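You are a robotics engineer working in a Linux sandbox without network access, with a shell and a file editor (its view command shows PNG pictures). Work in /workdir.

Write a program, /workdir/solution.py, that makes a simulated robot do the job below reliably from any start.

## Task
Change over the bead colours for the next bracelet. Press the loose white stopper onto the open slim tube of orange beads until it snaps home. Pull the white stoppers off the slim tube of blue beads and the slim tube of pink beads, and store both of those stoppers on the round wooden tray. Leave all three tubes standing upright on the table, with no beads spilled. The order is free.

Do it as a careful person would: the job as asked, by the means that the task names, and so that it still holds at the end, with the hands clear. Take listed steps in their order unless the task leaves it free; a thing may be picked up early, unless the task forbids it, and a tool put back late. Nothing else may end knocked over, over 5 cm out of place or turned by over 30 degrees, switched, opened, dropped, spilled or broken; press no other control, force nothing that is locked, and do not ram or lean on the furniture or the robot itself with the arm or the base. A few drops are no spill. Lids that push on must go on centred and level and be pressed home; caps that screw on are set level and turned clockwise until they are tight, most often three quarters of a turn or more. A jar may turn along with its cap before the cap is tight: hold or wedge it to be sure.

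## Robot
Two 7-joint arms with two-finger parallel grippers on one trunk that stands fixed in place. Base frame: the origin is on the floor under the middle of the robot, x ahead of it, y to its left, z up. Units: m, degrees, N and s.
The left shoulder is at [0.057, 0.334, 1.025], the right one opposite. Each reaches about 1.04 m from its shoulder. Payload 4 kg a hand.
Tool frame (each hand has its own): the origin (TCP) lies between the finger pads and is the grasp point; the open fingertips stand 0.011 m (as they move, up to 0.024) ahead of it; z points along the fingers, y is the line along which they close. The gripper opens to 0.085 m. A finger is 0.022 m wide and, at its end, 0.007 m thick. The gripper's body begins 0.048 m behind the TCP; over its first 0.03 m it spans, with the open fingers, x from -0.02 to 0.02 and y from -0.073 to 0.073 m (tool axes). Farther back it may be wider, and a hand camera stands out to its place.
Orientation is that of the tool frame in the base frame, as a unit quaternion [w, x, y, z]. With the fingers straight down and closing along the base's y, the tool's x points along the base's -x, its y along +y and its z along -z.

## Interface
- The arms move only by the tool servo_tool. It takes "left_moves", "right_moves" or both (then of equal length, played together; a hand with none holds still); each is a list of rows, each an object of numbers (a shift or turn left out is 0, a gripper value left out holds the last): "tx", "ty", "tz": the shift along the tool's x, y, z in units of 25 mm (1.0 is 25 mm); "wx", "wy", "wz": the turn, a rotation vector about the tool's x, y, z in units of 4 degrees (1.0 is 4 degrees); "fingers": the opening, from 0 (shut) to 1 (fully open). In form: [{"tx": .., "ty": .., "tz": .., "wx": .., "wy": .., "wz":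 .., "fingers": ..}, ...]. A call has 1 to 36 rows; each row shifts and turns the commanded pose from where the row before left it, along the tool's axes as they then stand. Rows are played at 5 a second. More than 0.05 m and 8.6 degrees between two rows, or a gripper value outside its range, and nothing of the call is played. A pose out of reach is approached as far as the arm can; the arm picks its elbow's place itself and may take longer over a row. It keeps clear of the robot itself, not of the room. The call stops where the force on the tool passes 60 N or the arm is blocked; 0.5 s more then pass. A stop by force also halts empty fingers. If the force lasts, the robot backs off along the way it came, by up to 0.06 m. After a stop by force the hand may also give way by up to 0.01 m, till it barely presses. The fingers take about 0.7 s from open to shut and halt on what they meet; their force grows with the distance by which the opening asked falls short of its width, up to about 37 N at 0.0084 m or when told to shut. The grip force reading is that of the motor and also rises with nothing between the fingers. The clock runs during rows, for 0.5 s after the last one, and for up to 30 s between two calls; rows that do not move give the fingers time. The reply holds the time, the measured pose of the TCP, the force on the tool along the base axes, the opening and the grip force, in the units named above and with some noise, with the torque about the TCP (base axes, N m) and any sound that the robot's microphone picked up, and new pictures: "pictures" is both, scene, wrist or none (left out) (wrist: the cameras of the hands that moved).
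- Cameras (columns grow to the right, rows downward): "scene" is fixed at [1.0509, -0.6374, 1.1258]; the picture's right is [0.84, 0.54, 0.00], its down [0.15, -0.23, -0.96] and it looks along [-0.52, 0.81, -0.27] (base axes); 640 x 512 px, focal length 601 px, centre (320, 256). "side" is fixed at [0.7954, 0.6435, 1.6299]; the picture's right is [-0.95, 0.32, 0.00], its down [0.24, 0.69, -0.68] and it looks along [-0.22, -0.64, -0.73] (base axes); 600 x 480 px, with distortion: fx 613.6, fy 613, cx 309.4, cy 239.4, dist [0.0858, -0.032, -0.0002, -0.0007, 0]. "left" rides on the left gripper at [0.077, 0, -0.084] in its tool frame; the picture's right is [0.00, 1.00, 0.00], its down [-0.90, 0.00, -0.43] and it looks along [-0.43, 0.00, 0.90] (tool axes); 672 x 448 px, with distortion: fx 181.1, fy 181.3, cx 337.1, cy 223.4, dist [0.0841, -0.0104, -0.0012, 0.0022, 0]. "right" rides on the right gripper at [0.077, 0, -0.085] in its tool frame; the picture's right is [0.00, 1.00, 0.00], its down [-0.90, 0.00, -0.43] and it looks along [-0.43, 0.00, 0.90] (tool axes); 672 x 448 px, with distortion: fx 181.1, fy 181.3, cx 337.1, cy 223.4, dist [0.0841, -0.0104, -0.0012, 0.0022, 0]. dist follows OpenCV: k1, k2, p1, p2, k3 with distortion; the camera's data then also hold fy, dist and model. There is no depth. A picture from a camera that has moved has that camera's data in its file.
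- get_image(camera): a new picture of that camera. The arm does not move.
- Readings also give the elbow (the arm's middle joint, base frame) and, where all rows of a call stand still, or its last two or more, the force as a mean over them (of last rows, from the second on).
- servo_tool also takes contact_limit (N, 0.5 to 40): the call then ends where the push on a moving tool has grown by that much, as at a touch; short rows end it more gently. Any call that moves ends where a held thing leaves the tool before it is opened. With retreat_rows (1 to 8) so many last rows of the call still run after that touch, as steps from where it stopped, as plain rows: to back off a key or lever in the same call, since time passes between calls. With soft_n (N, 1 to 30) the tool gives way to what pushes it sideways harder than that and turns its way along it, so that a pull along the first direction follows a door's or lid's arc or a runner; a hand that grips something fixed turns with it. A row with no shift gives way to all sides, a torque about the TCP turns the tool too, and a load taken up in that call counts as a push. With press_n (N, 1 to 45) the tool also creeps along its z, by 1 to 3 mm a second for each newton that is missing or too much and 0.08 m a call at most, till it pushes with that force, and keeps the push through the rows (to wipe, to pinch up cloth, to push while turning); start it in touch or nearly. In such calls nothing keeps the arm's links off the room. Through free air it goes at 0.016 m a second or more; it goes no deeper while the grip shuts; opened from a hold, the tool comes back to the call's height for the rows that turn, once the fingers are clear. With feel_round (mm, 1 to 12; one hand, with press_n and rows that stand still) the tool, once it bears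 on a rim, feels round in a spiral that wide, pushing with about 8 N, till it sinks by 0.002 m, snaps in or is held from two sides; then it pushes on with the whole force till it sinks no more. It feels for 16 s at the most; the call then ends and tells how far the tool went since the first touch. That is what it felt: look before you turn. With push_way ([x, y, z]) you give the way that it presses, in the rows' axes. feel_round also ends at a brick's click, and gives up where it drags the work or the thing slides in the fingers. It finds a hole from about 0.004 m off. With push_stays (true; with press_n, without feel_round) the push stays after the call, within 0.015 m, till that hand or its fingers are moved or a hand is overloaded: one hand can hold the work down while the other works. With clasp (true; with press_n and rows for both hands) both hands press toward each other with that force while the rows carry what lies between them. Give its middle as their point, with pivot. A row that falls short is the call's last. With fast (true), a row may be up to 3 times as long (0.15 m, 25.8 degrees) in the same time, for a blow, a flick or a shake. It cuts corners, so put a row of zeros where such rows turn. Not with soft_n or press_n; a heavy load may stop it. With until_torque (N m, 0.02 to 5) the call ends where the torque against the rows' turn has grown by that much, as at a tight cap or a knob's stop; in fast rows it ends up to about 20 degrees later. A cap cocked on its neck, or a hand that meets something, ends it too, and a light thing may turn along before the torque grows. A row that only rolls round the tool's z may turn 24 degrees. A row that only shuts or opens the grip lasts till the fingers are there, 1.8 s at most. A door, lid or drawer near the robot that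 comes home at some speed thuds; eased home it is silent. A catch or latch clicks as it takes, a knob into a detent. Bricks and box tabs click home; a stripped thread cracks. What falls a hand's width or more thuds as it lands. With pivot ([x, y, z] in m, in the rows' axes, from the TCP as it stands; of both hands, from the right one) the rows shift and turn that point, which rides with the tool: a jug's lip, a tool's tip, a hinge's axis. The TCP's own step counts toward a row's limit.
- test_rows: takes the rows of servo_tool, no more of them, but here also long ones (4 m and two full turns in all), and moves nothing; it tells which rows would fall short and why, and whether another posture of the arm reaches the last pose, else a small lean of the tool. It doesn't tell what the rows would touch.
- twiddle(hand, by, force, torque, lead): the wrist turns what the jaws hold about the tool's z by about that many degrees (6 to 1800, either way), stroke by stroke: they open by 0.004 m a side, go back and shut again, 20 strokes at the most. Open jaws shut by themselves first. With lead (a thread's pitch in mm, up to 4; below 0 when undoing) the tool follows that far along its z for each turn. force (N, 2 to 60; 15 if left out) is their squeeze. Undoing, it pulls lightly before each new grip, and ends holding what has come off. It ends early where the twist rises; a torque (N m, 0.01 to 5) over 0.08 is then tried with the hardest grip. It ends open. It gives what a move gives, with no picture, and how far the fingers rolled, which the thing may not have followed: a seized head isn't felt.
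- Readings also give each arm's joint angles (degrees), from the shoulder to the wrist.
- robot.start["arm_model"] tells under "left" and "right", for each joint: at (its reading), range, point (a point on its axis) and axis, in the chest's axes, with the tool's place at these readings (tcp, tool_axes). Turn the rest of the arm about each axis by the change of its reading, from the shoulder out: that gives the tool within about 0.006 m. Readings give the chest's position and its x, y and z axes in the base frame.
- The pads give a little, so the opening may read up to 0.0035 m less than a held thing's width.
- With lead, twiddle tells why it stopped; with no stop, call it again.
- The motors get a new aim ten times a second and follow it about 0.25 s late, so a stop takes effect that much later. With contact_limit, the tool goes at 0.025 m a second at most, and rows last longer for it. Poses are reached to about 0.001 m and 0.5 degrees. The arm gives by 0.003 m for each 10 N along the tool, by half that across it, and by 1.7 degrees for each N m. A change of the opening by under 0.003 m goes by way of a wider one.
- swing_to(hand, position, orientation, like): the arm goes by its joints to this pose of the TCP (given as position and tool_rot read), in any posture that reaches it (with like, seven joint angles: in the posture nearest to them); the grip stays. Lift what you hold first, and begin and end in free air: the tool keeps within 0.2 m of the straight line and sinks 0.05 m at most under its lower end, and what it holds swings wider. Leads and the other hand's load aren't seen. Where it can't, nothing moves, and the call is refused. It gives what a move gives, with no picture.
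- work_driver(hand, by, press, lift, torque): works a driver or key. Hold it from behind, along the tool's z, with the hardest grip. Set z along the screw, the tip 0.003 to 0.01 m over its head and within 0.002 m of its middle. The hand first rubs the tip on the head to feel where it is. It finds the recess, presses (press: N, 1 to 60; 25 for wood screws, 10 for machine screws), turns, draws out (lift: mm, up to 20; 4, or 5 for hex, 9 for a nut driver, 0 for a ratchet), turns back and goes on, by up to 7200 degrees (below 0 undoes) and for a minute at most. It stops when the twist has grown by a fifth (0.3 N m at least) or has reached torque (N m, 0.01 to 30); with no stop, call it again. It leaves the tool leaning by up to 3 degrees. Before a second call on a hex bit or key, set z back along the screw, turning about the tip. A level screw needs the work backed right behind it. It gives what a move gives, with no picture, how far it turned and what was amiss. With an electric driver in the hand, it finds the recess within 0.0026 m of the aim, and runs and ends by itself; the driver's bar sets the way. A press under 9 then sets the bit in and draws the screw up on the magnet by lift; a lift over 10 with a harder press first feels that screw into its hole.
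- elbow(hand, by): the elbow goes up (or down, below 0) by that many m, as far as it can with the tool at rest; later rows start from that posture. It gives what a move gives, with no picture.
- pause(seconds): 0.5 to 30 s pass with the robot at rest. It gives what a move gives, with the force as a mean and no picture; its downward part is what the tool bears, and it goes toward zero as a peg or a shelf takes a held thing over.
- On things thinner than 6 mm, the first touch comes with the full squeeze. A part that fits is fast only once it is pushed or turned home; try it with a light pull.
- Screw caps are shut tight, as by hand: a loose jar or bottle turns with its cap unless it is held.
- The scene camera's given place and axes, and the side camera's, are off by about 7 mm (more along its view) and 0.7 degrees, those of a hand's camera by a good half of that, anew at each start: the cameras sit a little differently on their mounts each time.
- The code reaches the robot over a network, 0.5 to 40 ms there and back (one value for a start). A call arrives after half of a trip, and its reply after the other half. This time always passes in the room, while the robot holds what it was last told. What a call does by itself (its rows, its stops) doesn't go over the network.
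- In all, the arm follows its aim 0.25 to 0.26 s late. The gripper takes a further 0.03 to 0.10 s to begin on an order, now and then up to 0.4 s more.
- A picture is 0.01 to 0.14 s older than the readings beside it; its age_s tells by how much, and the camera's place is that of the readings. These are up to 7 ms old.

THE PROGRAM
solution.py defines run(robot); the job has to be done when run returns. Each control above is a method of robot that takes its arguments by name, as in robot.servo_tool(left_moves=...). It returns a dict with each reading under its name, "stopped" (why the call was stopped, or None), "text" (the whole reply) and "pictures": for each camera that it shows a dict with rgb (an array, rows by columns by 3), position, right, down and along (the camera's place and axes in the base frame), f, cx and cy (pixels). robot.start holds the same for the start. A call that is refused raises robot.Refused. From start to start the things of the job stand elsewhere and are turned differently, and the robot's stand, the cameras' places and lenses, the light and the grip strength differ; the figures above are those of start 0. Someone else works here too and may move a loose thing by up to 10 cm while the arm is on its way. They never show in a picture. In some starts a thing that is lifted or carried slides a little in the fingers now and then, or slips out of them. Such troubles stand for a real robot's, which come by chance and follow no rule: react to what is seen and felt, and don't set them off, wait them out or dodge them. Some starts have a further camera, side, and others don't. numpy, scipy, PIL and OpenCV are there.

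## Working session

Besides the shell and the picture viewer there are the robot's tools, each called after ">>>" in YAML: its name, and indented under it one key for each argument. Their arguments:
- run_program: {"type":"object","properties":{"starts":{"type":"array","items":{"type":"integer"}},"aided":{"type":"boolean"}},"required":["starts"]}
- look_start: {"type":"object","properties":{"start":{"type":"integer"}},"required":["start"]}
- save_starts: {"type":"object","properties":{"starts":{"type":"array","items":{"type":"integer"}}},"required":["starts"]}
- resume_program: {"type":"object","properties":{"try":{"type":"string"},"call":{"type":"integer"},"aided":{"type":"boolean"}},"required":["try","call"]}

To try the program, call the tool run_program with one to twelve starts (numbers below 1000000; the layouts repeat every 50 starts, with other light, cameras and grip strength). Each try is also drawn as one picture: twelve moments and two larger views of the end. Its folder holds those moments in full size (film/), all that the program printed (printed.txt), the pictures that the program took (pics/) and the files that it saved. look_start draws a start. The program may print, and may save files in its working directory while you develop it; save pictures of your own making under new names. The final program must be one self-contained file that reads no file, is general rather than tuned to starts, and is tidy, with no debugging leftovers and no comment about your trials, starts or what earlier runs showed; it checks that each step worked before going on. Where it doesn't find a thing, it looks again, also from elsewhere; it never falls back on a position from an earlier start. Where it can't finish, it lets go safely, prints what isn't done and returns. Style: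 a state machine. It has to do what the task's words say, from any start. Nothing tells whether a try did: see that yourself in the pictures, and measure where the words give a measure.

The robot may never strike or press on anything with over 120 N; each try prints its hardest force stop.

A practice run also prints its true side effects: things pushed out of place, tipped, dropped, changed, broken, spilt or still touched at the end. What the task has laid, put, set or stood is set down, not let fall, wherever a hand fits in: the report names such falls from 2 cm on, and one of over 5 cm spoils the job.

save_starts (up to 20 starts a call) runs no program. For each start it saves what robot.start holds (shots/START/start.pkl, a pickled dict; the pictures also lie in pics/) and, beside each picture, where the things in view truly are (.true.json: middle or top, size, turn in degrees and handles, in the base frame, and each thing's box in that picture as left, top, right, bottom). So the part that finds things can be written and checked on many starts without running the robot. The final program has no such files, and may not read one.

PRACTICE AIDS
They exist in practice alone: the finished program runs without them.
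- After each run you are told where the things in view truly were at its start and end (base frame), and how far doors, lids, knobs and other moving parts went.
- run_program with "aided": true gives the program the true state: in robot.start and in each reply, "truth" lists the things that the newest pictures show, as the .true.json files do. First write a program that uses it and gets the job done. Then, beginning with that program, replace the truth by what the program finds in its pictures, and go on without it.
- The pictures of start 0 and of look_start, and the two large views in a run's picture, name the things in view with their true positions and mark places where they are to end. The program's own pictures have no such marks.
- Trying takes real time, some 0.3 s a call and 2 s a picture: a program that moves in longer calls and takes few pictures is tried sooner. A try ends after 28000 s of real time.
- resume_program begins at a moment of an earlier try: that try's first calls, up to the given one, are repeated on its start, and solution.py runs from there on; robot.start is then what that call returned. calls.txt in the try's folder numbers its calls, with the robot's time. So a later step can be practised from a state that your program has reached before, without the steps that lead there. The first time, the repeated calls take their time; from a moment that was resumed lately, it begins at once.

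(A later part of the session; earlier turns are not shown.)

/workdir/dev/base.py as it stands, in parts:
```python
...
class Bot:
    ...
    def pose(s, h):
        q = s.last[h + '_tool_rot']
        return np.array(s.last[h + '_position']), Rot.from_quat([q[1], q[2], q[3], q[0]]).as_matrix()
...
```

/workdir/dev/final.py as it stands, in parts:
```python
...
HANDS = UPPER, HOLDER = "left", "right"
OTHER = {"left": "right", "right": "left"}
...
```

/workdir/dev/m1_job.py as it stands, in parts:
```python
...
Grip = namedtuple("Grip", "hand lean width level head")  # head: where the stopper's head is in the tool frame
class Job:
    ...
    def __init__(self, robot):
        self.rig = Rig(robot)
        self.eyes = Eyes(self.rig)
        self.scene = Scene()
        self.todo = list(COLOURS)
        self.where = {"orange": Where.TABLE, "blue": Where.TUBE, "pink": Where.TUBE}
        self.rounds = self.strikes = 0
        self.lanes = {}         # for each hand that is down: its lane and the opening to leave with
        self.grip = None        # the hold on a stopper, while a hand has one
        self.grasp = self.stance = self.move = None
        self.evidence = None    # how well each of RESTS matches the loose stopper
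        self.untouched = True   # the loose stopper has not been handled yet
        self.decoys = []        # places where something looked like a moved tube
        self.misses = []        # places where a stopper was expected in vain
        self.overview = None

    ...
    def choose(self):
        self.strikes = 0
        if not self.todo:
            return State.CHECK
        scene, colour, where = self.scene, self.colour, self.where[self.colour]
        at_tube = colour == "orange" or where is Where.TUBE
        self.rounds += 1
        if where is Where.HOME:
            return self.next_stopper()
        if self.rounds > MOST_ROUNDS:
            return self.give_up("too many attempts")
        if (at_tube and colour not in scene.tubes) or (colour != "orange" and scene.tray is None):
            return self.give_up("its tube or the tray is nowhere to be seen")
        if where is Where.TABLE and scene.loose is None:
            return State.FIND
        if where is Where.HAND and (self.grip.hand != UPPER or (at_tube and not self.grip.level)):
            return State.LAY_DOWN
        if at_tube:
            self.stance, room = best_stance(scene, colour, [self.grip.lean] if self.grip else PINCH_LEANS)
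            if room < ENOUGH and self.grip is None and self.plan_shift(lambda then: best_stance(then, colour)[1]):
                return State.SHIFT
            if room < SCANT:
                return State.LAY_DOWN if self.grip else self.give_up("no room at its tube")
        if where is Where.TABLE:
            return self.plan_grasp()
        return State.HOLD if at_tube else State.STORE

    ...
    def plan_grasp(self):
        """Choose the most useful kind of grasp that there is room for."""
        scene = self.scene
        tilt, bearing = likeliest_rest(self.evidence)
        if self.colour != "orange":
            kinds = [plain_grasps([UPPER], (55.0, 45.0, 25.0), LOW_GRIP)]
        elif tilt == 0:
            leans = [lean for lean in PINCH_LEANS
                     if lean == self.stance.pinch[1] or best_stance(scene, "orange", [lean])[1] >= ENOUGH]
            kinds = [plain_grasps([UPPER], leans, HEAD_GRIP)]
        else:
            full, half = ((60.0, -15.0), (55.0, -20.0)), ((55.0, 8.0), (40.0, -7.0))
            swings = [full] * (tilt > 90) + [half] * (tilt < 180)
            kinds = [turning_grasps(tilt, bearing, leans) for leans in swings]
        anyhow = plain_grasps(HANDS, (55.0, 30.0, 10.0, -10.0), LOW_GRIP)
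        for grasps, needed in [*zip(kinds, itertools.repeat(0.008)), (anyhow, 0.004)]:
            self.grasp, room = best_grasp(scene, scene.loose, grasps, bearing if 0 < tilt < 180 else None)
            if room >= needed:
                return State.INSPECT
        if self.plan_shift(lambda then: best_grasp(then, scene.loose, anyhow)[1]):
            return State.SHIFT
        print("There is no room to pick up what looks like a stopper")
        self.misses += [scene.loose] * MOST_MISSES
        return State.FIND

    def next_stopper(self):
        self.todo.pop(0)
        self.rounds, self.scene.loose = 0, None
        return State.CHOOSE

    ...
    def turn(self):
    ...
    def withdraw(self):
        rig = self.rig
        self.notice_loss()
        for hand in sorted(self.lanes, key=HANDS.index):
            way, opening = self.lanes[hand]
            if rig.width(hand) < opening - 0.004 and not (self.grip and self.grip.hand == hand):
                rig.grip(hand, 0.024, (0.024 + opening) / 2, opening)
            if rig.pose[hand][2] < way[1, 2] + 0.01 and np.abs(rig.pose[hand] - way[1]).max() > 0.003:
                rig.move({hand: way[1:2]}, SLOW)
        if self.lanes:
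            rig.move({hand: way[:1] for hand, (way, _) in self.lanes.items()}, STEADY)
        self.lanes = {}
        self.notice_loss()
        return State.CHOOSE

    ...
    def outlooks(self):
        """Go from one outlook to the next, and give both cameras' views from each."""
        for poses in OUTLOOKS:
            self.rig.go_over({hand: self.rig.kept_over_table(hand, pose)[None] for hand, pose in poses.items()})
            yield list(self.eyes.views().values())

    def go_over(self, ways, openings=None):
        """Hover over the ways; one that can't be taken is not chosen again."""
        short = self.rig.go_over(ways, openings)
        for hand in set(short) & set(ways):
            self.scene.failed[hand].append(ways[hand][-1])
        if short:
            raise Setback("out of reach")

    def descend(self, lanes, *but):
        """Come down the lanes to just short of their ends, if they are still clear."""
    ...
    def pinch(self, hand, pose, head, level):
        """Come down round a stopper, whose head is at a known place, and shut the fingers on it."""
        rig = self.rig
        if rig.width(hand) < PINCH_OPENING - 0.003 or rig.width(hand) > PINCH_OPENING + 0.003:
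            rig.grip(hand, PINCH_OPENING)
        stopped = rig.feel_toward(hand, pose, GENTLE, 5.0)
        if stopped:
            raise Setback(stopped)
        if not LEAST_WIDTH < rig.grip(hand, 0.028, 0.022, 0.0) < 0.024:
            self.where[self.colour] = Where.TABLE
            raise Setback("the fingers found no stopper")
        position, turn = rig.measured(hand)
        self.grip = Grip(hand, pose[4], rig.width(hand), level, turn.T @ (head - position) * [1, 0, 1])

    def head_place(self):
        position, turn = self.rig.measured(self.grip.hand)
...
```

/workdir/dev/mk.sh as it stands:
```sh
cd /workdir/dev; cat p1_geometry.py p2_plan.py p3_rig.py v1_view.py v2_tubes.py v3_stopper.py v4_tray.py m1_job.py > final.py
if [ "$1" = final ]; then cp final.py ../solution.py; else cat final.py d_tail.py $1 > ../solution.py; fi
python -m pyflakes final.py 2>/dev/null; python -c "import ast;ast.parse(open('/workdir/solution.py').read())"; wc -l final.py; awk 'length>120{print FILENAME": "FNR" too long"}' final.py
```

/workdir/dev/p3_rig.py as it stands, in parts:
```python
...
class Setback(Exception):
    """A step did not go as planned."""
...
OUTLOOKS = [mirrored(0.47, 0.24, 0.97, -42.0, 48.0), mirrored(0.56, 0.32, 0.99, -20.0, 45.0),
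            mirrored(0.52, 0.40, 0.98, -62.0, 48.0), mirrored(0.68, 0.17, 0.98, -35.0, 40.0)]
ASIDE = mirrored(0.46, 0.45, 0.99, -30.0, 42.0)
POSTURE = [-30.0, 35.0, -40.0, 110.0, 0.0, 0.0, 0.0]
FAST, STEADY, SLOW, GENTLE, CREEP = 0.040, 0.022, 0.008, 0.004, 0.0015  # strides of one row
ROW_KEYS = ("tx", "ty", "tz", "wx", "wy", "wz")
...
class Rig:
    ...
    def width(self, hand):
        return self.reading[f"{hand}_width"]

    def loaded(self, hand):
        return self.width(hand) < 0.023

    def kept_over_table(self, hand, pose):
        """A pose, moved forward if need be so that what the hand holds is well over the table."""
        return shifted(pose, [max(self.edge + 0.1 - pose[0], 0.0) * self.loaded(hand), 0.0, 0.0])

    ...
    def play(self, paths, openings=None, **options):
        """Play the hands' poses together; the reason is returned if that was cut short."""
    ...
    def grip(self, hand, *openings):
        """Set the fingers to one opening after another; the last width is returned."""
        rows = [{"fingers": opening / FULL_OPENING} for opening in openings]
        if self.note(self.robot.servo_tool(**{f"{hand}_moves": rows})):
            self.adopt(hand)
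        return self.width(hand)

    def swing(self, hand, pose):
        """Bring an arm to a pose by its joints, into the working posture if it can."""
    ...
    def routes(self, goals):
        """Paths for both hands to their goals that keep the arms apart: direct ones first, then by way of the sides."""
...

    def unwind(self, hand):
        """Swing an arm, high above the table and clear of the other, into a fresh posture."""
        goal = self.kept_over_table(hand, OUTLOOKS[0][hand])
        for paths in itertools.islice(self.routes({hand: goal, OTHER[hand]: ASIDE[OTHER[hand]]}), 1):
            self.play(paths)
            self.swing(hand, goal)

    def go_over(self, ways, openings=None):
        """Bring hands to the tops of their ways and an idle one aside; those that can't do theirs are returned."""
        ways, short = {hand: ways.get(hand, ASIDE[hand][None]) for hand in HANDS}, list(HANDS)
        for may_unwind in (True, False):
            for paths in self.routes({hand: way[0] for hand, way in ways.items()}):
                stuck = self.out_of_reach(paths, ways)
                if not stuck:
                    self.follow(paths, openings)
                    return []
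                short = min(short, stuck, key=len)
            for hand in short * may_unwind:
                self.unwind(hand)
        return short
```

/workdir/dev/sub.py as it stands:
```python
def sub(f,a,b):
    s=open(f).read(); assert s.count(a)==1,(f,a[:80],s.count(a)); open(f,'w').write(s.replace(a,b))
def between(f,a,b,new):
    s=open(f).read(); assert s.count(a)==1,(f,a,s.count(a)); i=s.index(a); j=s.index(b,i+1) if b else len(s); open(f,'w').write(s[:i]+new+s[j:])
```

>>> resume_program:
  try: "012_start830"
  call: 104

```text
start 830: the program ran to its end; ended at 160 s after 15 calls; force stops 0; side effects: bead tube/cap is still touched; bead tube/cap was dropped, not set down; bead tube/cap was dropped, not set down; picture: runs/014_start830/film.png
truly, at the start (base frame, m): seed bead tube middle [0.536, 0.004, 0.8], turned -179.0 degrees; seed bead tube middle [0.744, -0.043, 0.8], turned -169.0 degrees; round wooden tray middle [0.784, 0.081, 0.766], turned -150.0 degrees; seed bead tube middle [0.582, 0.17, 0.8], turned 61.0 degrees; bead tube stopper middle [0.582, 0.17, 0.842], turned 61.0 degrees; bead tube stopper middle [0.57, -0.07, 0.767], turned -90.0 degrees; long beading needle middle [0.751, 0.064, 0.826], turned -153.0 degrees; long beading needle middle [0.752, 0.064, 0.826], turned -153.0 degrees; long beading needle middle [0.752, 0.063, 0.827], turned -152.0 degrees; long beading needle middle [0.755, 0.062, 0.827], turned -153.0 degrees; bead tube stopper middle [0.744, -0.043, 0.842], turned -169.0 degrees; glue tube cap middle [0.728, 0.091, 0.77], turned -48.0 degrees
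truly, at the end (base frame, m): seed bead tube middle [0.537, 0.003, 0.8], turned -177.0 degrees; seed bead tube middle [0.745, -0.043, 0.8], turned -168.0 degrees; round wooden tray middle [0.784, 0.081, 0.766], turned -150.0 degrees; seed bead tube middle [0.582, 0.17, 0.8], turned 61.0 degrees; bead tube stopper middle [0.537, 0.233, 0.952], turned -56.0 degrees; bead tube stopper middle [0.582, 0.17, 0.842], turned 61.0 degrees; bead tube stopper middle [0.537, 0.003, 0.842], turned 170.0 degrees; long beading needle middle [0.751, 0.064, 0.826], turned -153.0 degrees; long beading needle middle [0.752, 0.064, 0.826], turned -153.0 degrees; long beading needle middle [0.752, 0.063, 0.827], turned -152.0 degrees; glue tube cap middle [0.728, 0.091, 0.77], turned -48.0 degrees; long beading needle middle [0.755, 0.062, 0.827], turned -153.0 degrees; resin pendant middle [0.753, 0.356, 0.763], turned -60.0 degrees; small glue tube middle [0.757, 0.116, 0.771], turned -48.0 degrees; glue tube cap middle [0.745, 0.085, 0.77], turned -48.0 degrees; small glue tube middle [0.773, 0.11, 0.769], turned -48.0 degrees
truly, parts that move: round nose pliers handle turns from 0 (shut) to 13 (open) degrees: -0 at the start, -0 to -0 on the way, -0 at the end
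outlook [ -58.   79. -112.  126.  -87.  -60.  145.] 1.113 155.6 [0.5296, 0.2397, 0.9708]
refused [  0.53   0.24   0.97 -42.    48.  ] it found no way there; nothing moved
refused [  0.53   0.24   0.97 -42.    48.  ] it found no way there; nothing moved
refused [  0.53   0.24   1.05 -42.    48.  ] it found no way there; nothing moved
refused [  0.53   0.24   1.05 -42.    48.  ] it found no way there; nothing moved
refused [  0.58   0.34   1.12 -42.    48.  ] it found no way there; nothing moved
refused [  0.58   0.34   1.12 -42.    48.  ] it found no way there; nothing moved
elbow [ -64.   41.  -78.  125. -125.   -8.  174.] 1.3475 158.9 [0.5297, 0.2395, 0.9707]
refused [  0.53   0.24   0.97 -42.    48.  ] it found no way there; nothing moved
refused [  0.53   0.24   0.97 -42.    48.  ] it found no way there; nothing moved
refused [  0.53   0.24   1.05 -42.    48.  ] it found no way there; nothing moved
refused [  0.53   0.24   1.05 -42.    48.  ] it found no way there; nothing moved
refused [  0.58   0.34   1.12 -42.    48.  ] it found no way there; nothing moved
refused [  0.58   0.34   1.12 -42.    48.  ] it found no way there; nothing moved
elbow [ -64.   41.  -78.  125. -125.   -8.  174.] 1.3485 159.9 [0.5296, 0.2394, 0.9706]
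```

>>> resume_program:
  try: "012_start830"
  call: 86

```text
start 830: the program ran to its end; ended at 139 s after 2 calls; force stops 0; side effects: bead tube/cap was dropped, not set down; bead tube/cap was dropped, not set down; picture: runs/015_start830/film.png
truly, at the start (base frame, m): seed bead tube middle [0.536, 0.004, 0.8], turned -179.0 degrees; seed bead tube middle [0.744, -0.043, 0.8], turned -169.0 degrees; round wooden tray middle [0.784, 0.081, 0.766], turned -150.0 degrees; seed bead tube middle [0.582, 0.17, 0.8], turned 61.0 degrees; bead tube stopper middle [0.582, 0.17, 0.842], turned 61.0 degrees; bead tube stopper middle [0.57, -0.07, 0.767], turned -90.0 degrees; long beading needle middle [0.751, 0.064, 0.826], turned -153.0 degrees; long beading needle middle [0.752, 0.064, 0.826], turned -153.0 degrees; long beading needle middle [0.752, 0.063, 0.827], turned -152.0 degrees; long beading needle middle [0.755, 0.062, 0.827], turned -153.0 degrees; bead tube stopper middle [0.744, -0.043, 0.842], turned -169.0 degrees; glue tube cap middle [0.728, 0.091, 0.77], turned -48.0 degrees
truly, at the end (base frame, m): seed bead tube middle [0.537, 0.003, 0.8], turned -177.0 degrees; seed bead tube middle [0.745, -0.043, 0.8], turned -168.0 degrees; round wooden tray middle [0.784, 0.081, 0.766], turned -150.0 degrees; seed bead tube middle [0.582, 0.17, 0.8], turned 61.0 degrees; bead tube stopper middle [0.582, 0.17, 0.842], turned 61.0 degrees; bead tube stopper middle [0.537, 0.003, 0.842], turned 170.0 degrees; polished cabochon stone middle [0.725, -0.42, 0.765], turned -90.0 degrees; round medallion blank middle [0.72, -0.505, 0.762], turned -90.0 degrees; glue tube cap middle [0.728, 0.091, 0.77], turned -48.0 degrees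; long beading needle middle [0.751, 0.064, 0.826], turned -153.0 degrees; long beading needle middle [0.752, 0.064, 0.826], turned -153.0 degrees; long beading needle middle [0.752, 0.063, 0.827], turned -152.0 degrees; long beading needle middle [0.755, 0.062, 0.827], turned -153.0 degrees; resin pendant middle [0.753, 0.356, 0.763], turned -60.0 degrees; polished cabochon stone middle [0.75, -0.46, 0.765], turned -90.0 degrees; small glue tube middle [0.757, 0.116, 0.771], turned -48.0 degrees
outlook [ -61.   78. -117.  135.  -88.  -62.  138.] 1.1213 132.8 [0.4698, 0.2394, 0.9693]
swing [  0.47   0.24   0.97 -42.    48.  ] [-73.  34. -81. 135.  19.   2.  29.] 1.3767 139.4 [0.4697, 0.2396, 0.9705]
```

```bash
cd /workdir/dev; export OMP_NUM_THREADS=1; python - <<'E'
from sub import *
f='p3_rig.py'
between(f,'    def unwind(self, hand):','    def go_over(','''    def freshen(self, hand):
        """At the first outlook, swing an empty hand whose wrist has wound up back into the working posture."""
        if abs(self.reading[f"{hand}_joint angles"][-1] - POSTURE_ROLL) > 60 and not self.loaded(hand):
            self.swing(hand, self.pose[hand])

    def unwind(self, hand):
        """Take an arm back to the first outlook, clear of the other, for a fresh beginning."""
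        goals = {hand: self.kept_over_table(hand, OUTLOOKS[0][hand]), OTHER[hand]: ASIDE[OTHER[hand]]}
        paths = next(self.routes(goals), None)
        if paths is not None and not self.play(paths):
            self.freshen(hand)

''')
sub(f,'POSTURE = [-30.0, 35.0, -40.0, 110.0, 0.0, 0.0, 0.0]\n','POSTURE = [-30.0, 35.0, -40.0, 110.0, 0.0, 0.0, 0.0]  # joint angles with the elbow up and the wrist unwound\nPOSTURE_ROLL = 35.0                                   # the last joint\'s angle in that posture at the first outlook\n')
f='m1_job.py'
sub(f,'''        print("There is no room to pick up what looks like a stopper")
''','')
sub(f,'''            self.rig.go_over({hand: self.rig.kept_over_table(hand, pose)[None] for hand, pose in poses.items()})
''','''            short = rig.go_over({hand: rig.kept_over_table(hand, pose)[None] for hand, pose in poses.items()})
            for hand in HANDS if poses is OUTLOOKS[0] and not short else ():
                rig.freshen(hand)
''')
sub(f,'''        for poses in OUTLOOKS:
''','''        rig = self.rig
        for poses in OUTLOOKS:
''')
sub(f,'''        if short:
            raise Setback("out of reach")
''','''        if short:
            self.dead_ends += 1
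            raise Setback("out of reach")
''')
sub(f,'self.rounds = self.strikes = 0','self.rounds = self.strikes = 0\n        self.dead_ends = 0      # ways that were out of reach since a stopper was last gripped')
sub(f,'''(self.grip.hand != UPPER or (at_tube and not self.grip.level)):''','''(self.grip.hand != UPPER or self.dead_ends > 1 or (at_tube and not self.grip.level)):''')
sub(f,'''        self.grip = Grip(hand, pose[4], rig.width(hand), level, turn.T @ (head - position) * [1, 0, 1])
''','''        self.grip = Grip(hand, pose[4], rig.width(hand), level, turn.T @ (head - position) * [1, 0, 1])
        self.dead_ends = 0
''')
sub(f,'''        self.rounds, self.scene.loose = 0, None
''','''        self.rounds, self.scene.loose, self.scene.failed = 0, None, {hand: [] for hand in HANDS}
''')
E
bash mk.sh
```

```text
1517 final.py
```

>>> run_program:
  starts: [132,233,334,435,536,637,738,872,975,1078]

```text
start 132: the program ran to its end; ended at 174 s after 130 calls; force stops 0; side effects: none; picture: runs/016_start132/film.png
truly, at the start (base frame, m): seed bead tube middle [0.566, -0.346, 0.8], turned -52.0 degrees; seed bead tube middle [0.638, 0.21, 0.8], turned -46.0 degrees; round wooden tray middle [0.834, 0.031, 0.766], turned -150.0 degrees; seed bead tube middle [0.631, 0.039, 0.8], turned -122.0 degrees; bead tube stopper middle [0.631, 0.039, 0.842], turned -122.0 degrees; bead tube stopper middle [0.638, 0.21, 0.842], turned -46.0 degrees; bead tube stopper middle [0.62, -0.12, 0.767], turned -90.0 degrees
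truly, at the end (base frame, m): seed bead tube middle [0.566, -0.346, 0.8], turned -51.0 degrees; seed bead tube middle [0.637, 0.211, 0.8], turned -45.0 degrees; round wooden tray middle [0.834, 0.031, 0.766], turned -150.0 degrees; seed bead tube middle [0.63, 0.039, 0.8], turned -122.0 degrees; bead tube stopper middle [0.566, -0.346, 0.842], turned -110.0 degrees; polished cabochon stone middle [0.775, -0.47, 0.765], turned -90.0 degrees; round medallion blank middle [0.77, -0.555, 0.762], turned -90.0 degrees; polished cabochon stone middle [0.8, -0.51, 0.765], turned -90.0 degrees; brass ring middle [0.79, 0.545, 0.762], turned -90.0 degrees; resin pendant middle [0.803, 0.399, 0.763], turned -110.0 degrees; resin pendant middle [0.815, 0.352, 0.763], turned -85.0 degrees; silver bangle middle [0.825, 0.485, 0.763], turned -90.0 degrees; resin pendant middle [0.803, 0.306, 0.763], turned -60.0 degrees; round medallion blank middle [0.815, -0.59, 0.762], turned -90.0 degrees; measuring jug middle [0.825, 0.655, 0.832], turned 95.0 degrees
truly, parts that move: tool drawer slides from 0 (shut) to 320 (open) mm: 0 at the start, 0 to 0 on the way, 0 at the end; round nose pliers handle turns from 0 (shut) to 13 (open) degrees: -0 at the start, -0 to -0 on the way, -0 at the end; packing drawer slides from 0 (shut) to 320 (open) mm: 0 at the start, 0 to 0 on the way, 0 at the end
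The job is done.
174.1 wake survey find inspect pick hold press hold pull store hold pull store check

start 233: the program ran to its end; ended at 153 s after 115 calls; force stops 0; side effects: none; picture: runs/016_start233/film.png
truly, at the start (base frame, m): seed bead tube middle [0.559, -0.256, 0.8], turned -23.0 degrees; seed bead tube middle [0.721, -0.171, 0.8], turned 13.0 degrees; round wooden tray middle [0.884, 0.031, 0.766], turned -150.0 degrees; seed bead tube middle [0.576, 0.018, 0.8], turned -100.0 degrees; bead tube stopper middle [0.576, 0.018, 0.842], turned -100.0 degrees; bead tube stopper middle [0.721, -0.171, 0.842], turned 13.0 degrees
truly, at the end (base frame, m): seed bead tube middle [0.559, -0.256, 0.8], turned -23.0 degrees; seed bead tube middle [0.722, -0.172, 0.8], turned 13.0 degrees; round wooden tray middle [0.884, 0.031, 0.766], turned -150.0 degrees; seed bead tube middle [0.576, 0.018, 0.8], turned -100.0 degrees; bead tube stopper middle [0.559, -0.256, 0.842], turned -131.0 degrees; polished cabochon stone middle [0.825, -0.47, 0.765], turned -90.0 degrees; round medallion blank middle [0.82, -0.555, 0.762], turned -90.0 degrees
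truly, parts that move: tool drawer slides from 0 (shut) to 320 (open) mm: 0 at the start, 0 to 0 on the way, 0 at the end; round nose pliers handle turns from 0 (shut) to 13 (open) degrees: -0 at the start, -0 to -0 on the way, -0 at the end; spinner switch turns from -20 (shut) to 20 (open) degrees: -20 at the start, -20 to -20 on the way, -20 at the end
The job is done.
153.3 wake survey find inspect pick hold press hold pull store hold pull store check

start 334: the program ran to its end; ended at 172 s after 120 calls; force stops 0; side effects: none; picture: runs/016_start334/film.png
truly, at the start (base frame, m): seed bead tube middle [0.719, -0.142, 0.8], turned 59.0 degrees; seed bead tube middle [0.468, 0.106, 0.8], turned -83.0 degrees; round wooden tray middle [0.784, 0.031, 0.766], turned -150.0 degrees; seed bead tube middle [0.495, 0.008, 0.8], turned 54.0 degrees; bead tube stopper middle [0.468, 0.106, 0.842], turned -83.0 degrees; bead tube stopper middle [0.495, 0.008, 0.842], turned 54.0 degrees; bead tube stopper middle [0.57, -0.12, 0.767], turned -90.0 degrees
truly, at the end (base frame, m): seed bead tube middle [0.719, -0.142, 0.8], turned 59.0 degrees; seed bead tube middle [0.468, 0.106, 0.8], turned -83.0 degrees; round wooden tray middle [0.784, 0.031, 0.766], turned -150.0 degrees; seed bead tube middle [0.496, 0.008, 0.8], turned 54.0 degrees; polished cabochon stone middle [0.725, -0.47, 0.765], turned -90.0 degrees; round medallion blank middle [0.72, -0.555, 0.762], turned -90.0 degrees; resin pendant middle [0.753, 0.399, 0.763], turned -110.0 degrees; brass ring middle [0.74, 0.545, 0.762], turned -90.0 degrees; polished cabochon stone middle [0.75, -0.51, 0.765], turned -90.0 degrees; silver bangle middle [0.775, 0.485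, 0.763], turned -90.0 degrees; resin pendant middle [0.765, 0.352, 0.763], turned -85.0 degrees; resin pendant middle [0.753, 0.306, 0.763], turned -60.0 degrees; measuring jug middle [0.775, 0.655, 0.832], turned 95.0 degrees; round medallion blank middle [0.765, -0.59, 0.762], turned -90.0 degrees; bead tube stopper middle [0.719, -0.142, 0.842], turned -130.0 degrees
truly, parts that move: tool drawer slides from 0 (shut) to 320 (open) mm: 0 at the start, 0 to 0 on the way, 0 at the end; round nose pliers handle turns from 0 (shut) to 13 (open) degrees: -0 at the start, -0 to -0 on the way, -0 at the end
The job is done.
171.6 wake survey find inspect pick hold press hold pull store hold pull store check

start 435: the program ran to its end; ended at 159 s after 121 calls; force stops 0; side effects: none; picture: runs/016_start435/film.png
truly, at the start (base frame, m): seed bead tube middle [0.574, -0.274, 0.8], turned 62.0 degrees; seed bead tube middle [0.524, -0.072, 0.8], turned -169.0 degrees; round wooden tray middle [0.834, 0.031, 0.766], turned -150.0 degrees; seed bead tube middle [0.729, 0.171, 0.8], turned -14.0 degrees; bead tube stopper middle [0.524, -0.072, 0.842], turned -169.0 degrees; bead tube stopper middle [0.62, -0.12, 0.767], turned -90.0 degrees; bead tube stopper middle [0.729, 0.171, 0.842], turned -14.0 degrees; long beading needle middle [0.802, 0.014, 0.826], turned -153.0 degrees; long beading needle middle [0.805, 0.012, 0.827], turned -153.0 degrees
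truly, at the end (base frame, m): seed bead tube middle [0.574, -0.274, 0.8], turned 62.0 degrees; seed bead tube middle [0.525, -0.073, 0.8], turned -169.0 degrees; round wooden tray middle [0.834, 0.031, 0.766], turned -150.0 degrees; seed bead tube middle [0.729, 0.171, 0.8], turned -14.0 degrees; bead tube stopper middle [0.574, -0.274, 0.842], turned -61.0 degrees; polished cabochon stone middle [0.775, -0.47, 0.765], turned -90.0 degrees; round medallion blank middle [0.77, -0.555, 0.762], turned -90.0 degrees; polished cabochon stone middle [0.8, -0.51, 0.765], turned -90.0 degrees; resin pendant middle [0.803, 0.399, 0.763], turned -110.0 degrees; brass ring middle [0.79, 0.545, 0.762], turned -90.0 degrees; resin pendant middle [0.815, 0.352, 0.763], turned -85.0 degrees; silver bangle middle [0.825, 0.485, 0.763], turned -90.0 degrees; resin pendant middle [0.803, 0.306, 0.763], turned -60.0 degrees; round medallion blank middle [0.815, -0.59, 0.762], turned -90.0 degrees; measuring jug middle [0.825, 0.655, 0.832], turned 95.0 degrees
truly, parts that move: tool drawer slides from 0 (shut) to 320 (open) mm: 0 at the start, 0 to 0 on the way, 0 at the end; round nose pliers handle turns from 0 (shut) to 13 (open) degrees: -0 at the start, -0 to -0 on the way, -0 at the end
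The job is done.
159.3 wake survey find inspect pick hold press hold pull store hold pull store check

start 536: the program ran to its end; ended at 476 s after 363 calls; force stops 0; side effects: none; picture: runs/016_start536/film.png
truly, at the start (base frame, m): seed bead tube middle [0.835, -0.215, 0.8], turned -3.0 degrees; seed bead tube middle [0.769, 0.217, 0.8], turned 11.0 degrees; round wooden tray middle [0.834, 0.031, 0.766], turned -150.0 degrees; seed bead tube middle [0.61, 0.04, 0.8], turned -133.0 degrees; bead tube stopper middle [0.61, 0.04, 0.842], turned -133.0 degrees; bead tube stopper middle [0.769, 0.217, 0.842], turned 11.0 degrees
truly, at the end (base frame, m): seed bead tube middle [0.835, -0.215, 0.8], turned -1.0 degrees; seed bead tube middle [0.771, 0.216, 0.8], turned 10.0 degrees; round wooden tray middle [0.834, 0.031, 0.766], turned -150.0 degrees; seed bead tube middle [0.61, 0.04, 0.8], turned -133.0 degrees; polished cabochon stone middle [0.775, -0.47, 0.765], turned -90.0 degrees; round medallion blank middle [0.77, -0.555, 0.762], turned -90.0 degrees; polished cabochon stone middle [0.8, -0.51, 0.765], turned -90.0 degrees; round medallion blank middle [0.815, -0.59, 0.762], turned -90.0 degrees; bead tube stopper middle [0.835, -0.215, 0.842], turned -91.0 degrees; kitchen scale tare button middle [0.779, -0.775, 0.779], slid to -0.0 (shut 0.0, open 0.002)
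truly, parts that move: tool drawer slides from 0 (shut) to 320 (open) mm: 0 at the start, 0 to 0 on the way, 0 at the end; round nose pliers handle turns from 0 (shut) to 13 (open) degrees: -0 at the start, -0 to -0 on the way, -0 at the end; spinner switch turns from -20 (shut) to 20 (open) degrees: -20 at the start, -20 to -20 on the way, -20 at the end; desk lamp switch slides from 0 (shut) to 2 (open) mm: -0 at the start, -0 to -0 on the way, -0 at the end; spinner turntable turns from 0 (shut) to 360 (open) degrees: 0 at the start, 0 to 0 on the way, 0 at the end; kitchen scale tare button slides from 0 (shut) to 2 (open) mm: -0 at the start, -0 to -0 on the way, -0 at the end
STORE: stopped in row 5 (left hand): the held thing left the tool; the commanded pose is now the measured one
INSPECT: no stopper where one was seen
INSPECT: no stopper where one was seen
INSPECT: no stopper where one was seen
INSPECT: no stopper where one was seen
INSPECT: no stopper where one was seen
INSPECT: stopped in row 4 (left hand): the arm was blocked (hand on the other arm); the commanded pose is now the measured one
INSPECT: stopped in row 3 (right hand): the arm was blocked (hand on the other arm); the commanded pose is now the measured one
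INSPECT: stopped in row 4 (right hand): the arm was blocked (hand on the other arm); the commanded pose is now the measured one
SURVEY: row 1 steps farther than a row can; nothing moved
SURVEY: row 1 steps farther than a row can; nothing moved
SURVEY: row 1 steps farther than a row can; nothing moved
SURVEY: row 1 steps farther than a row can; nothing moved
Not done: the blue tube's stopper is on the tray; the pink tube's stopper is on the tray; the orange tube is seen standing; the blue tube is seen standing; the pink tube is seen standing
475.3 wake survey find inspect pick hold press hold pull recover survey find recover survey find find recover survey find find recover survey find recover survey find recover survey find find find recover survey recover survey recover recover recover recover

start 637: the program ran to its end; ended at 158 s after 113 calls; force stops 0; side effects: none; picture: runs/016_start637/film.png
truly, at the start (base frame, m): seed bead tube middle [0.647, -0.164, 0.8], turned -133.0 degrees; seed bead tube middle [0.536, -0.218, 0.8], turned 2.0 degrees; round wooden tray middle [0.834, 0.031, 0.766], turned -150.0 degrees; seed bead tube middle [0.778, 0.209, 0.8], turned 121.0 degrees; bead tube stopper middle [0.536, -0.218, 0.842], turned 2.0 degrees; bead tube stopper middle [0.62, -0.12, 0.767], turned -90.0 degrees; bead tube stopper middle [0.778, 0.209, 0.842], turned 121.0 degrees
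truly, at the end (base frame, m): seed bead tube middle [0.646, -0.165, 0.8], turned -133.0 degrees; seed bead tube middle [0.535, -0.218, 0.8], turned 2.0 degrees; round wooden tray middle [0.834, 0.031, 0.766], turned -150.0 degrees; seed bead tube middle [0.778, 0.209, 0.8], turned 120.0 degrees; bead tube stopper middle [0.646, -0.165, 0.842], turned -70.0 degrees; polished cabochon stone middle [0.775, -0.47, 0.765], turned -90.0 degrees; round medallion blank middle [0.77, -0.555, 0.762], turned -90.0 degrees; polished cabochon stone middle [0.8, -0.51, 0.765], turned -90.0 degrees; brass ring middle [0.79, 0.545, 0.762], turned -90.0 degrees; resin pendant middle [0.803, 0.399, 0.763], turned -110.0 degrees; resin pendant middle [0.815, 0.352, 0.763], turned -85.0 degrees; silver bangle middle [0.825, 0.485, 0.763], turned -90.0 degrees; resin pendant middle [0.803, 0.306, 0.763], turned -60.0 degrees; tool drawer middle [0.689, 0.32, 0.641], slid to 0.0 (shut 0.0, open 0.32); round medallion blank middle [0.815, -0.59, 0.762], turned -90.0 degrees; measuring jug middle [0.825, 0.655, 0.832], turned 95.0 degrees
truly, parts that move: tool drawer slides from 0 (shut) to 320 (open) mm: 0 at the start, 0 to 0 on the way, 0 at the end; round nose pliers handle turns from 0 (shut) to 13 (open) degrees: -0 at the start, -0 to -0 on the way, -0 at the end; spinner switch turns from -20 (shut) to 20 (open) degrees: -20 at the start, -20 to -20 on the way, -20 at the end
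The job is done.
158.2 wake survey find inspect pick hold press hold pull store hold pull store check

start 738: the program ran to its end; ended at 161 s after 113 calls; force stops 0; side effects: none; picture: runs/016_start738/film.png
truly, at the start (base frame, m): seed bead tube middle [0.59, 0.006, 0.8], turned -115.0 degrees; seed bead tube middle [0.506, 0.09, 0.8], turned -108.0 degrees; round wooden tray middle [0.834, -0.019, 0.766], turned -150.0 degrees; seed bead tube middle [0.494, 0.207, 0.8], turned -129.0 degrees; bead tube stopper middle [0.494, 0.207, 0.842], turned -129.0 degrees; bead tube stopper middle [0.506, 0.09, 0.842], turned -108.0 degrees; bead tube stopper middle [0.62, -0.17, 0.767], turned -90.0 degrees
truly, at the end (base frame, m): seed bead tube middle [0.587, 0.007, 0.8], turned -114.0 degrees; seed bead tube middle [0.504, 0.091, 0.8], turned -108.0 degrees; round wooden tray middle [0.834, -0.019, 0.766], turned -150.0 degrees; seed bead tube middle [0.493, 0.208, 0.8], turned -128.0 degrees; polished cabochon stone middle [0.775, -0.52, 0.765], turned -90.0 degrees; brass ring middle [0.79, 0.495, 0.762], turned -90.0 degrees; round medallion blank middle [0.77, -0.605, 0.762], turned -90.0 degrees; resin pendant middle [0.803, 0.349, 0.763], turned -110.0 degrees; polished cabochon stone middle [0.8, -0.56, 0.765], turned -90.0 degrees; measuring jug middle [0.825, 0.605, 0.832], turned 95.0 degrees; silver bangle middle [0.825, 0.435, 0.763], turned -90.0 degrees; resin pendant middle [0.815, 0.302, 0.763], turned -85.0 degrees
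truly, parts that move: tool drawer slides from 0 (shut) to 320 (open) mm: 0 at the start, 0 to 0 on the way, 0 at the end; round nose pliers handle turns from 0 (shut) to 13 (open) degrees: -0 at the start, -0 to -0 on the way, -0 at the end
The job is done.
161.0 wake survey find inspect pick hold press hold pull store hold pull store check

start 872: the program ran to its end; ended at 167 s after 119 calls; force stops 0; side effects: none; picture: runs/016_start872/film.png
truly, at the start (base frame, m): seed bead tube middle [0.658, -0.232, 0.8], turned 5.0 degrees; seed bead tube middle [0.726, 0.024, 0.8], turned 13.0 degrees; round wooden tray middle [0.884, 0.031, 0.766], turned -150.0 degrees; seed bead tube middle [0.707, 0.292, 0.8], turned 122.0 degrees; bead tube stopper middle [0.707, 0.292, 0.842], turned 122.0 degrees; bead tube stopper middle [0.726, 0.024, 0.842], turned 13.0 degrees; bead tube stopper middle [0.67, -0.12, 0.767], turned -90.0 degrees
truly, at the end (base frame, m): seed bead tube middle [0.658, -0.231, 0.8], turned 4.0 degrees; seed bead tube middle [0.725, 0.025, 0.8], turned 13.0 degrees; round wooden tray middle [0.884, 0.031, 0.766], turned -150.0 degrees; seed bead tube middle [0.706, 0.293, 0.8], turned 124.0 degrees; bead tube stopper middle [0.658, -0.231, 0.842], turned -111.0 degrees; polished cabochon stone middle [0.825, -0.47, 0.765], turned -90.0 degrees; round medallion blank middle [0.82, -0.555, 0.762], turned -90.0 degrees
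truly, parts that move: tool drawer slides from 0 (shut) to 320 (open) mm: 0 at the start, 0 to 0 on the way, 0 at the end; round nose pliers handle turns from 0 (shut) to 13 (open) degrees: -0 at the start, -0 to -0 on the way, -0 at the end; spinner switch turns from -20 (shut) to 20 (open) degrees: -20 at the start, -20 to -20 on the way, -20 at the end
The job is done.
166.9 wake survey find inspect pick hold press hold pull store hold pull store check

start 975: the program ran to its end; ended at 158 s after 116 calls; force stops 0; side effects: none; picture: runs/016_start975/film.png
truly, at the start (base frame, m): seed bead tube middle [0.658, -0.008, 0.8], turned -169.0 degrees; seed bead tube middle [0.762, 0.01, 0.8], turned 150.0 degrees; round wooden tray middle [0.884, 0.031, 0.766], turned -150.0 degrees; seed bead tube middle [0.63, 0.043, 0.8], turned -17.0 degrees; bead tube stopper middle [0.63, 0.043, 0.842], turned -17.0 degrees; bead tube stopper middle [0.67, -0.12, 0.767], turned -90.0 degrees; bead tube stopper middle [0.762, 0.01, 0.842], turned 150.0 degrees
truly, at the end (base frame, m): seed bead tube middle [0.657, -0.007, 0.8], turned -170.0 degrees; seed bead tube middle [0.761, 0.01, 0.8], turned 149.0 degrees; round wooden tray middle [0.884, 0.031, 0.766], turned -150.0 degrees; seed bead tube middle [0.63, 0.045, 0.8], turned -22.0 degrees; polished cabochon stone middle [0.825, -0.47, 0.765], turned -90.0 degrees; round medallion blank middle [0.82, -0.555, 0.762], turned -90.0 degrees
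truly, parts that move: tool drawer slides from 0 (shut) to 320 (open) mm: 0 at the start, 0 to 0 on the way, 0 at the end; round nose pliers handle turns from 0 (shut) to 13 (open) degrees: -0 at the start, -0 to -0 on the way, -0 at the end
The job is done.
157.5 wake survey find inspect pick hold press hold pull store hold pull store check

start 1078: the program ran to its end; ended at 204 s after 163 calls; force stops 0; side effects: bead tube/cap was dropped, not set down; bead tube/cap was dropped, not set down; picture: runs/016_start1078/film.png
truly, at the start (base frame, m): seed bead tube middle [0.54, -0.103, 0.8], turned -103.0 degrees; seed bead tube middle [0.562, 0.122, 0.8], turned -154.0 degrees; round wooden tray middle [0.884, 0.031, 0.766], turned -150.0 degrees; seed bead tube middle [0.756, 0.228, 0.8], turned -6.0 degrees; bead tube stopper middle [0.562, 0.122, 0.842], turned -154.0 degrees; bead tube stopper middle [0.67, -0.12, 0.767], turned -90.0 degrees; bead tube stopper middle [0.756, 0.228, 0.842], turned -6.0 degrees
truly, at the end (base frame, m): seed bead tube middle [0.541, -0.104, 0.8], turned -102.0 degrees; seed bead tube middle [0.562, 0.122, 0.8], turned -153.0 degrees; round wooden tray middle [0.884, 0.031, 0.766], turned -150.0 degrees; seed bead tube middle [0.756, 0.228, 0.8], turned -3.0 degrees; bead tube stopper middle [0.541, -0.104, 0.842], turned -74.0 degrees; polished cabochon stone middle [0.825, -0.47, 0.765], turned -90.0 degrees; round medallion blank middle [0.82, -0.555, 0.762], turned -90.0 degrees
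truly, parts that move: tool drawer slides from 0 (shut) to 320 (open) mm: 0 at the start, 0 to 0 on the way, 0 at the end; round nose pliers handle turns from 0 (shut) to 13 (open) degrees: -0 at the start, -0 to -0 on the way, -0 at the end
HOLD: stopped in row 4 (left hand): the held thing left the tool; the commanded pose is now the measured one
STORE: stopped in row 6 (left hand): the held thing left the tool; the commanded pose is now the measured one
STORE: stopped in row 10 (left hand): the held thing left the tool; the commanded pose is now the measured one
The job is done.
204.3 wake survey find inspect pick recover survey find inspect pick hold press hold pull recover survey find hold pull recover survey find inspect pick store check
```

```bash
cd /workdir; ls; ls dev; wc -l dev/*.py | tail -50; ls runs | tail -30
```

```text
dev
pics
runs
shots
solution.py
start0
a_head.py
a_machine.py
audit.py
base.py
brief.py
d_tail.py
e1.py
e2.py
e3.py
e4.py
env.py
final.py
geo.py
h_drop.py
judge.py
layouts.json
logs.py
m1.png
m1_job.py
m2.png
mk.sh
mk_aided.sh
mont.py
old
p1_geometry.py
p2_plan.py
p3_rig.py
show.py
study.py
sub.py
summ.py
t_bias.py
t_cal.py
t_cap.py
t_col.py
t_count.py
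t_find.py
t_fit.py
t_fit2.py
t_hard.py
t_hover.py
t_moved.py
t_plan.py
t_route.py
t_see.py
t_spread.py
t_tmp.py
t_tray.py
t_tube.py
v1_view.py
v2_tubes.py
v3_stopper.py
v4_tray.py
    23 dev/a_head.py
   175 dev/a_machine.py
    19 dev/audit.py
    66 dev/base.py
    22 dev/brief.py
    63 dev/d_tail.py
    26 dev/e1.py
    37 dev/e2.py
    28 dev/e3.py
   129 dev/e4.py
    37 dev/env.py
  1517 dev/final.py
    12 dev/geo.py
    18 dev/h_drop.py
    18 dev/judge.py
    19 dev/logs.py
   514 dev/m1_job.py
    13 dev/mont.py
   210 dev/p1_geometry.py
   238 dev/p2_plan.py
   194 dev/p3_rig.py
    11 dev/show.py
   110 dev/study.py
     4 dev/sub.py
    26 dev/summ.py
    20 dev/t_bias.py
    12 dev/t_cal.py
    16 dev/t_cap.py
    15 dev/t_col.py
    17 dev/t_count.py
    17 dev/t_find.py
    35 dev/t_fit.py
    19 dev/t_fit2.py
    13 dev/t_hard.py
    17 dev/t_hover.py
    17 dev/t_moved.py
    23 dev/t_plan.py
    31 dev/t_route.py
    12 dev/t_see.py
    11 dev/t_spread.py
    22 dev/t_tmp.py
    12 dev/t_tray.py
    31 dev/t_tube.py
    91 dev/v1_view.py
    54 dev/v2_tubes.py
   141 dev/v3_stopper.py
    75 dev/v4_tray.py
  4230 total
011_start15
011_start16
011_start17
011_start18
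011_start20
011_start21
011_start3
011_start6
011_start8
012_start122
012_start223
012_start324
012_start425
012_start527
012_start628
012_start729
012_start830
013_start830
014_start830
015_start830
016_start1078
016_start132
016_start233
016_start334
016_start435
016_start536
016_start637
016_start738
016_start872
016_start975
```

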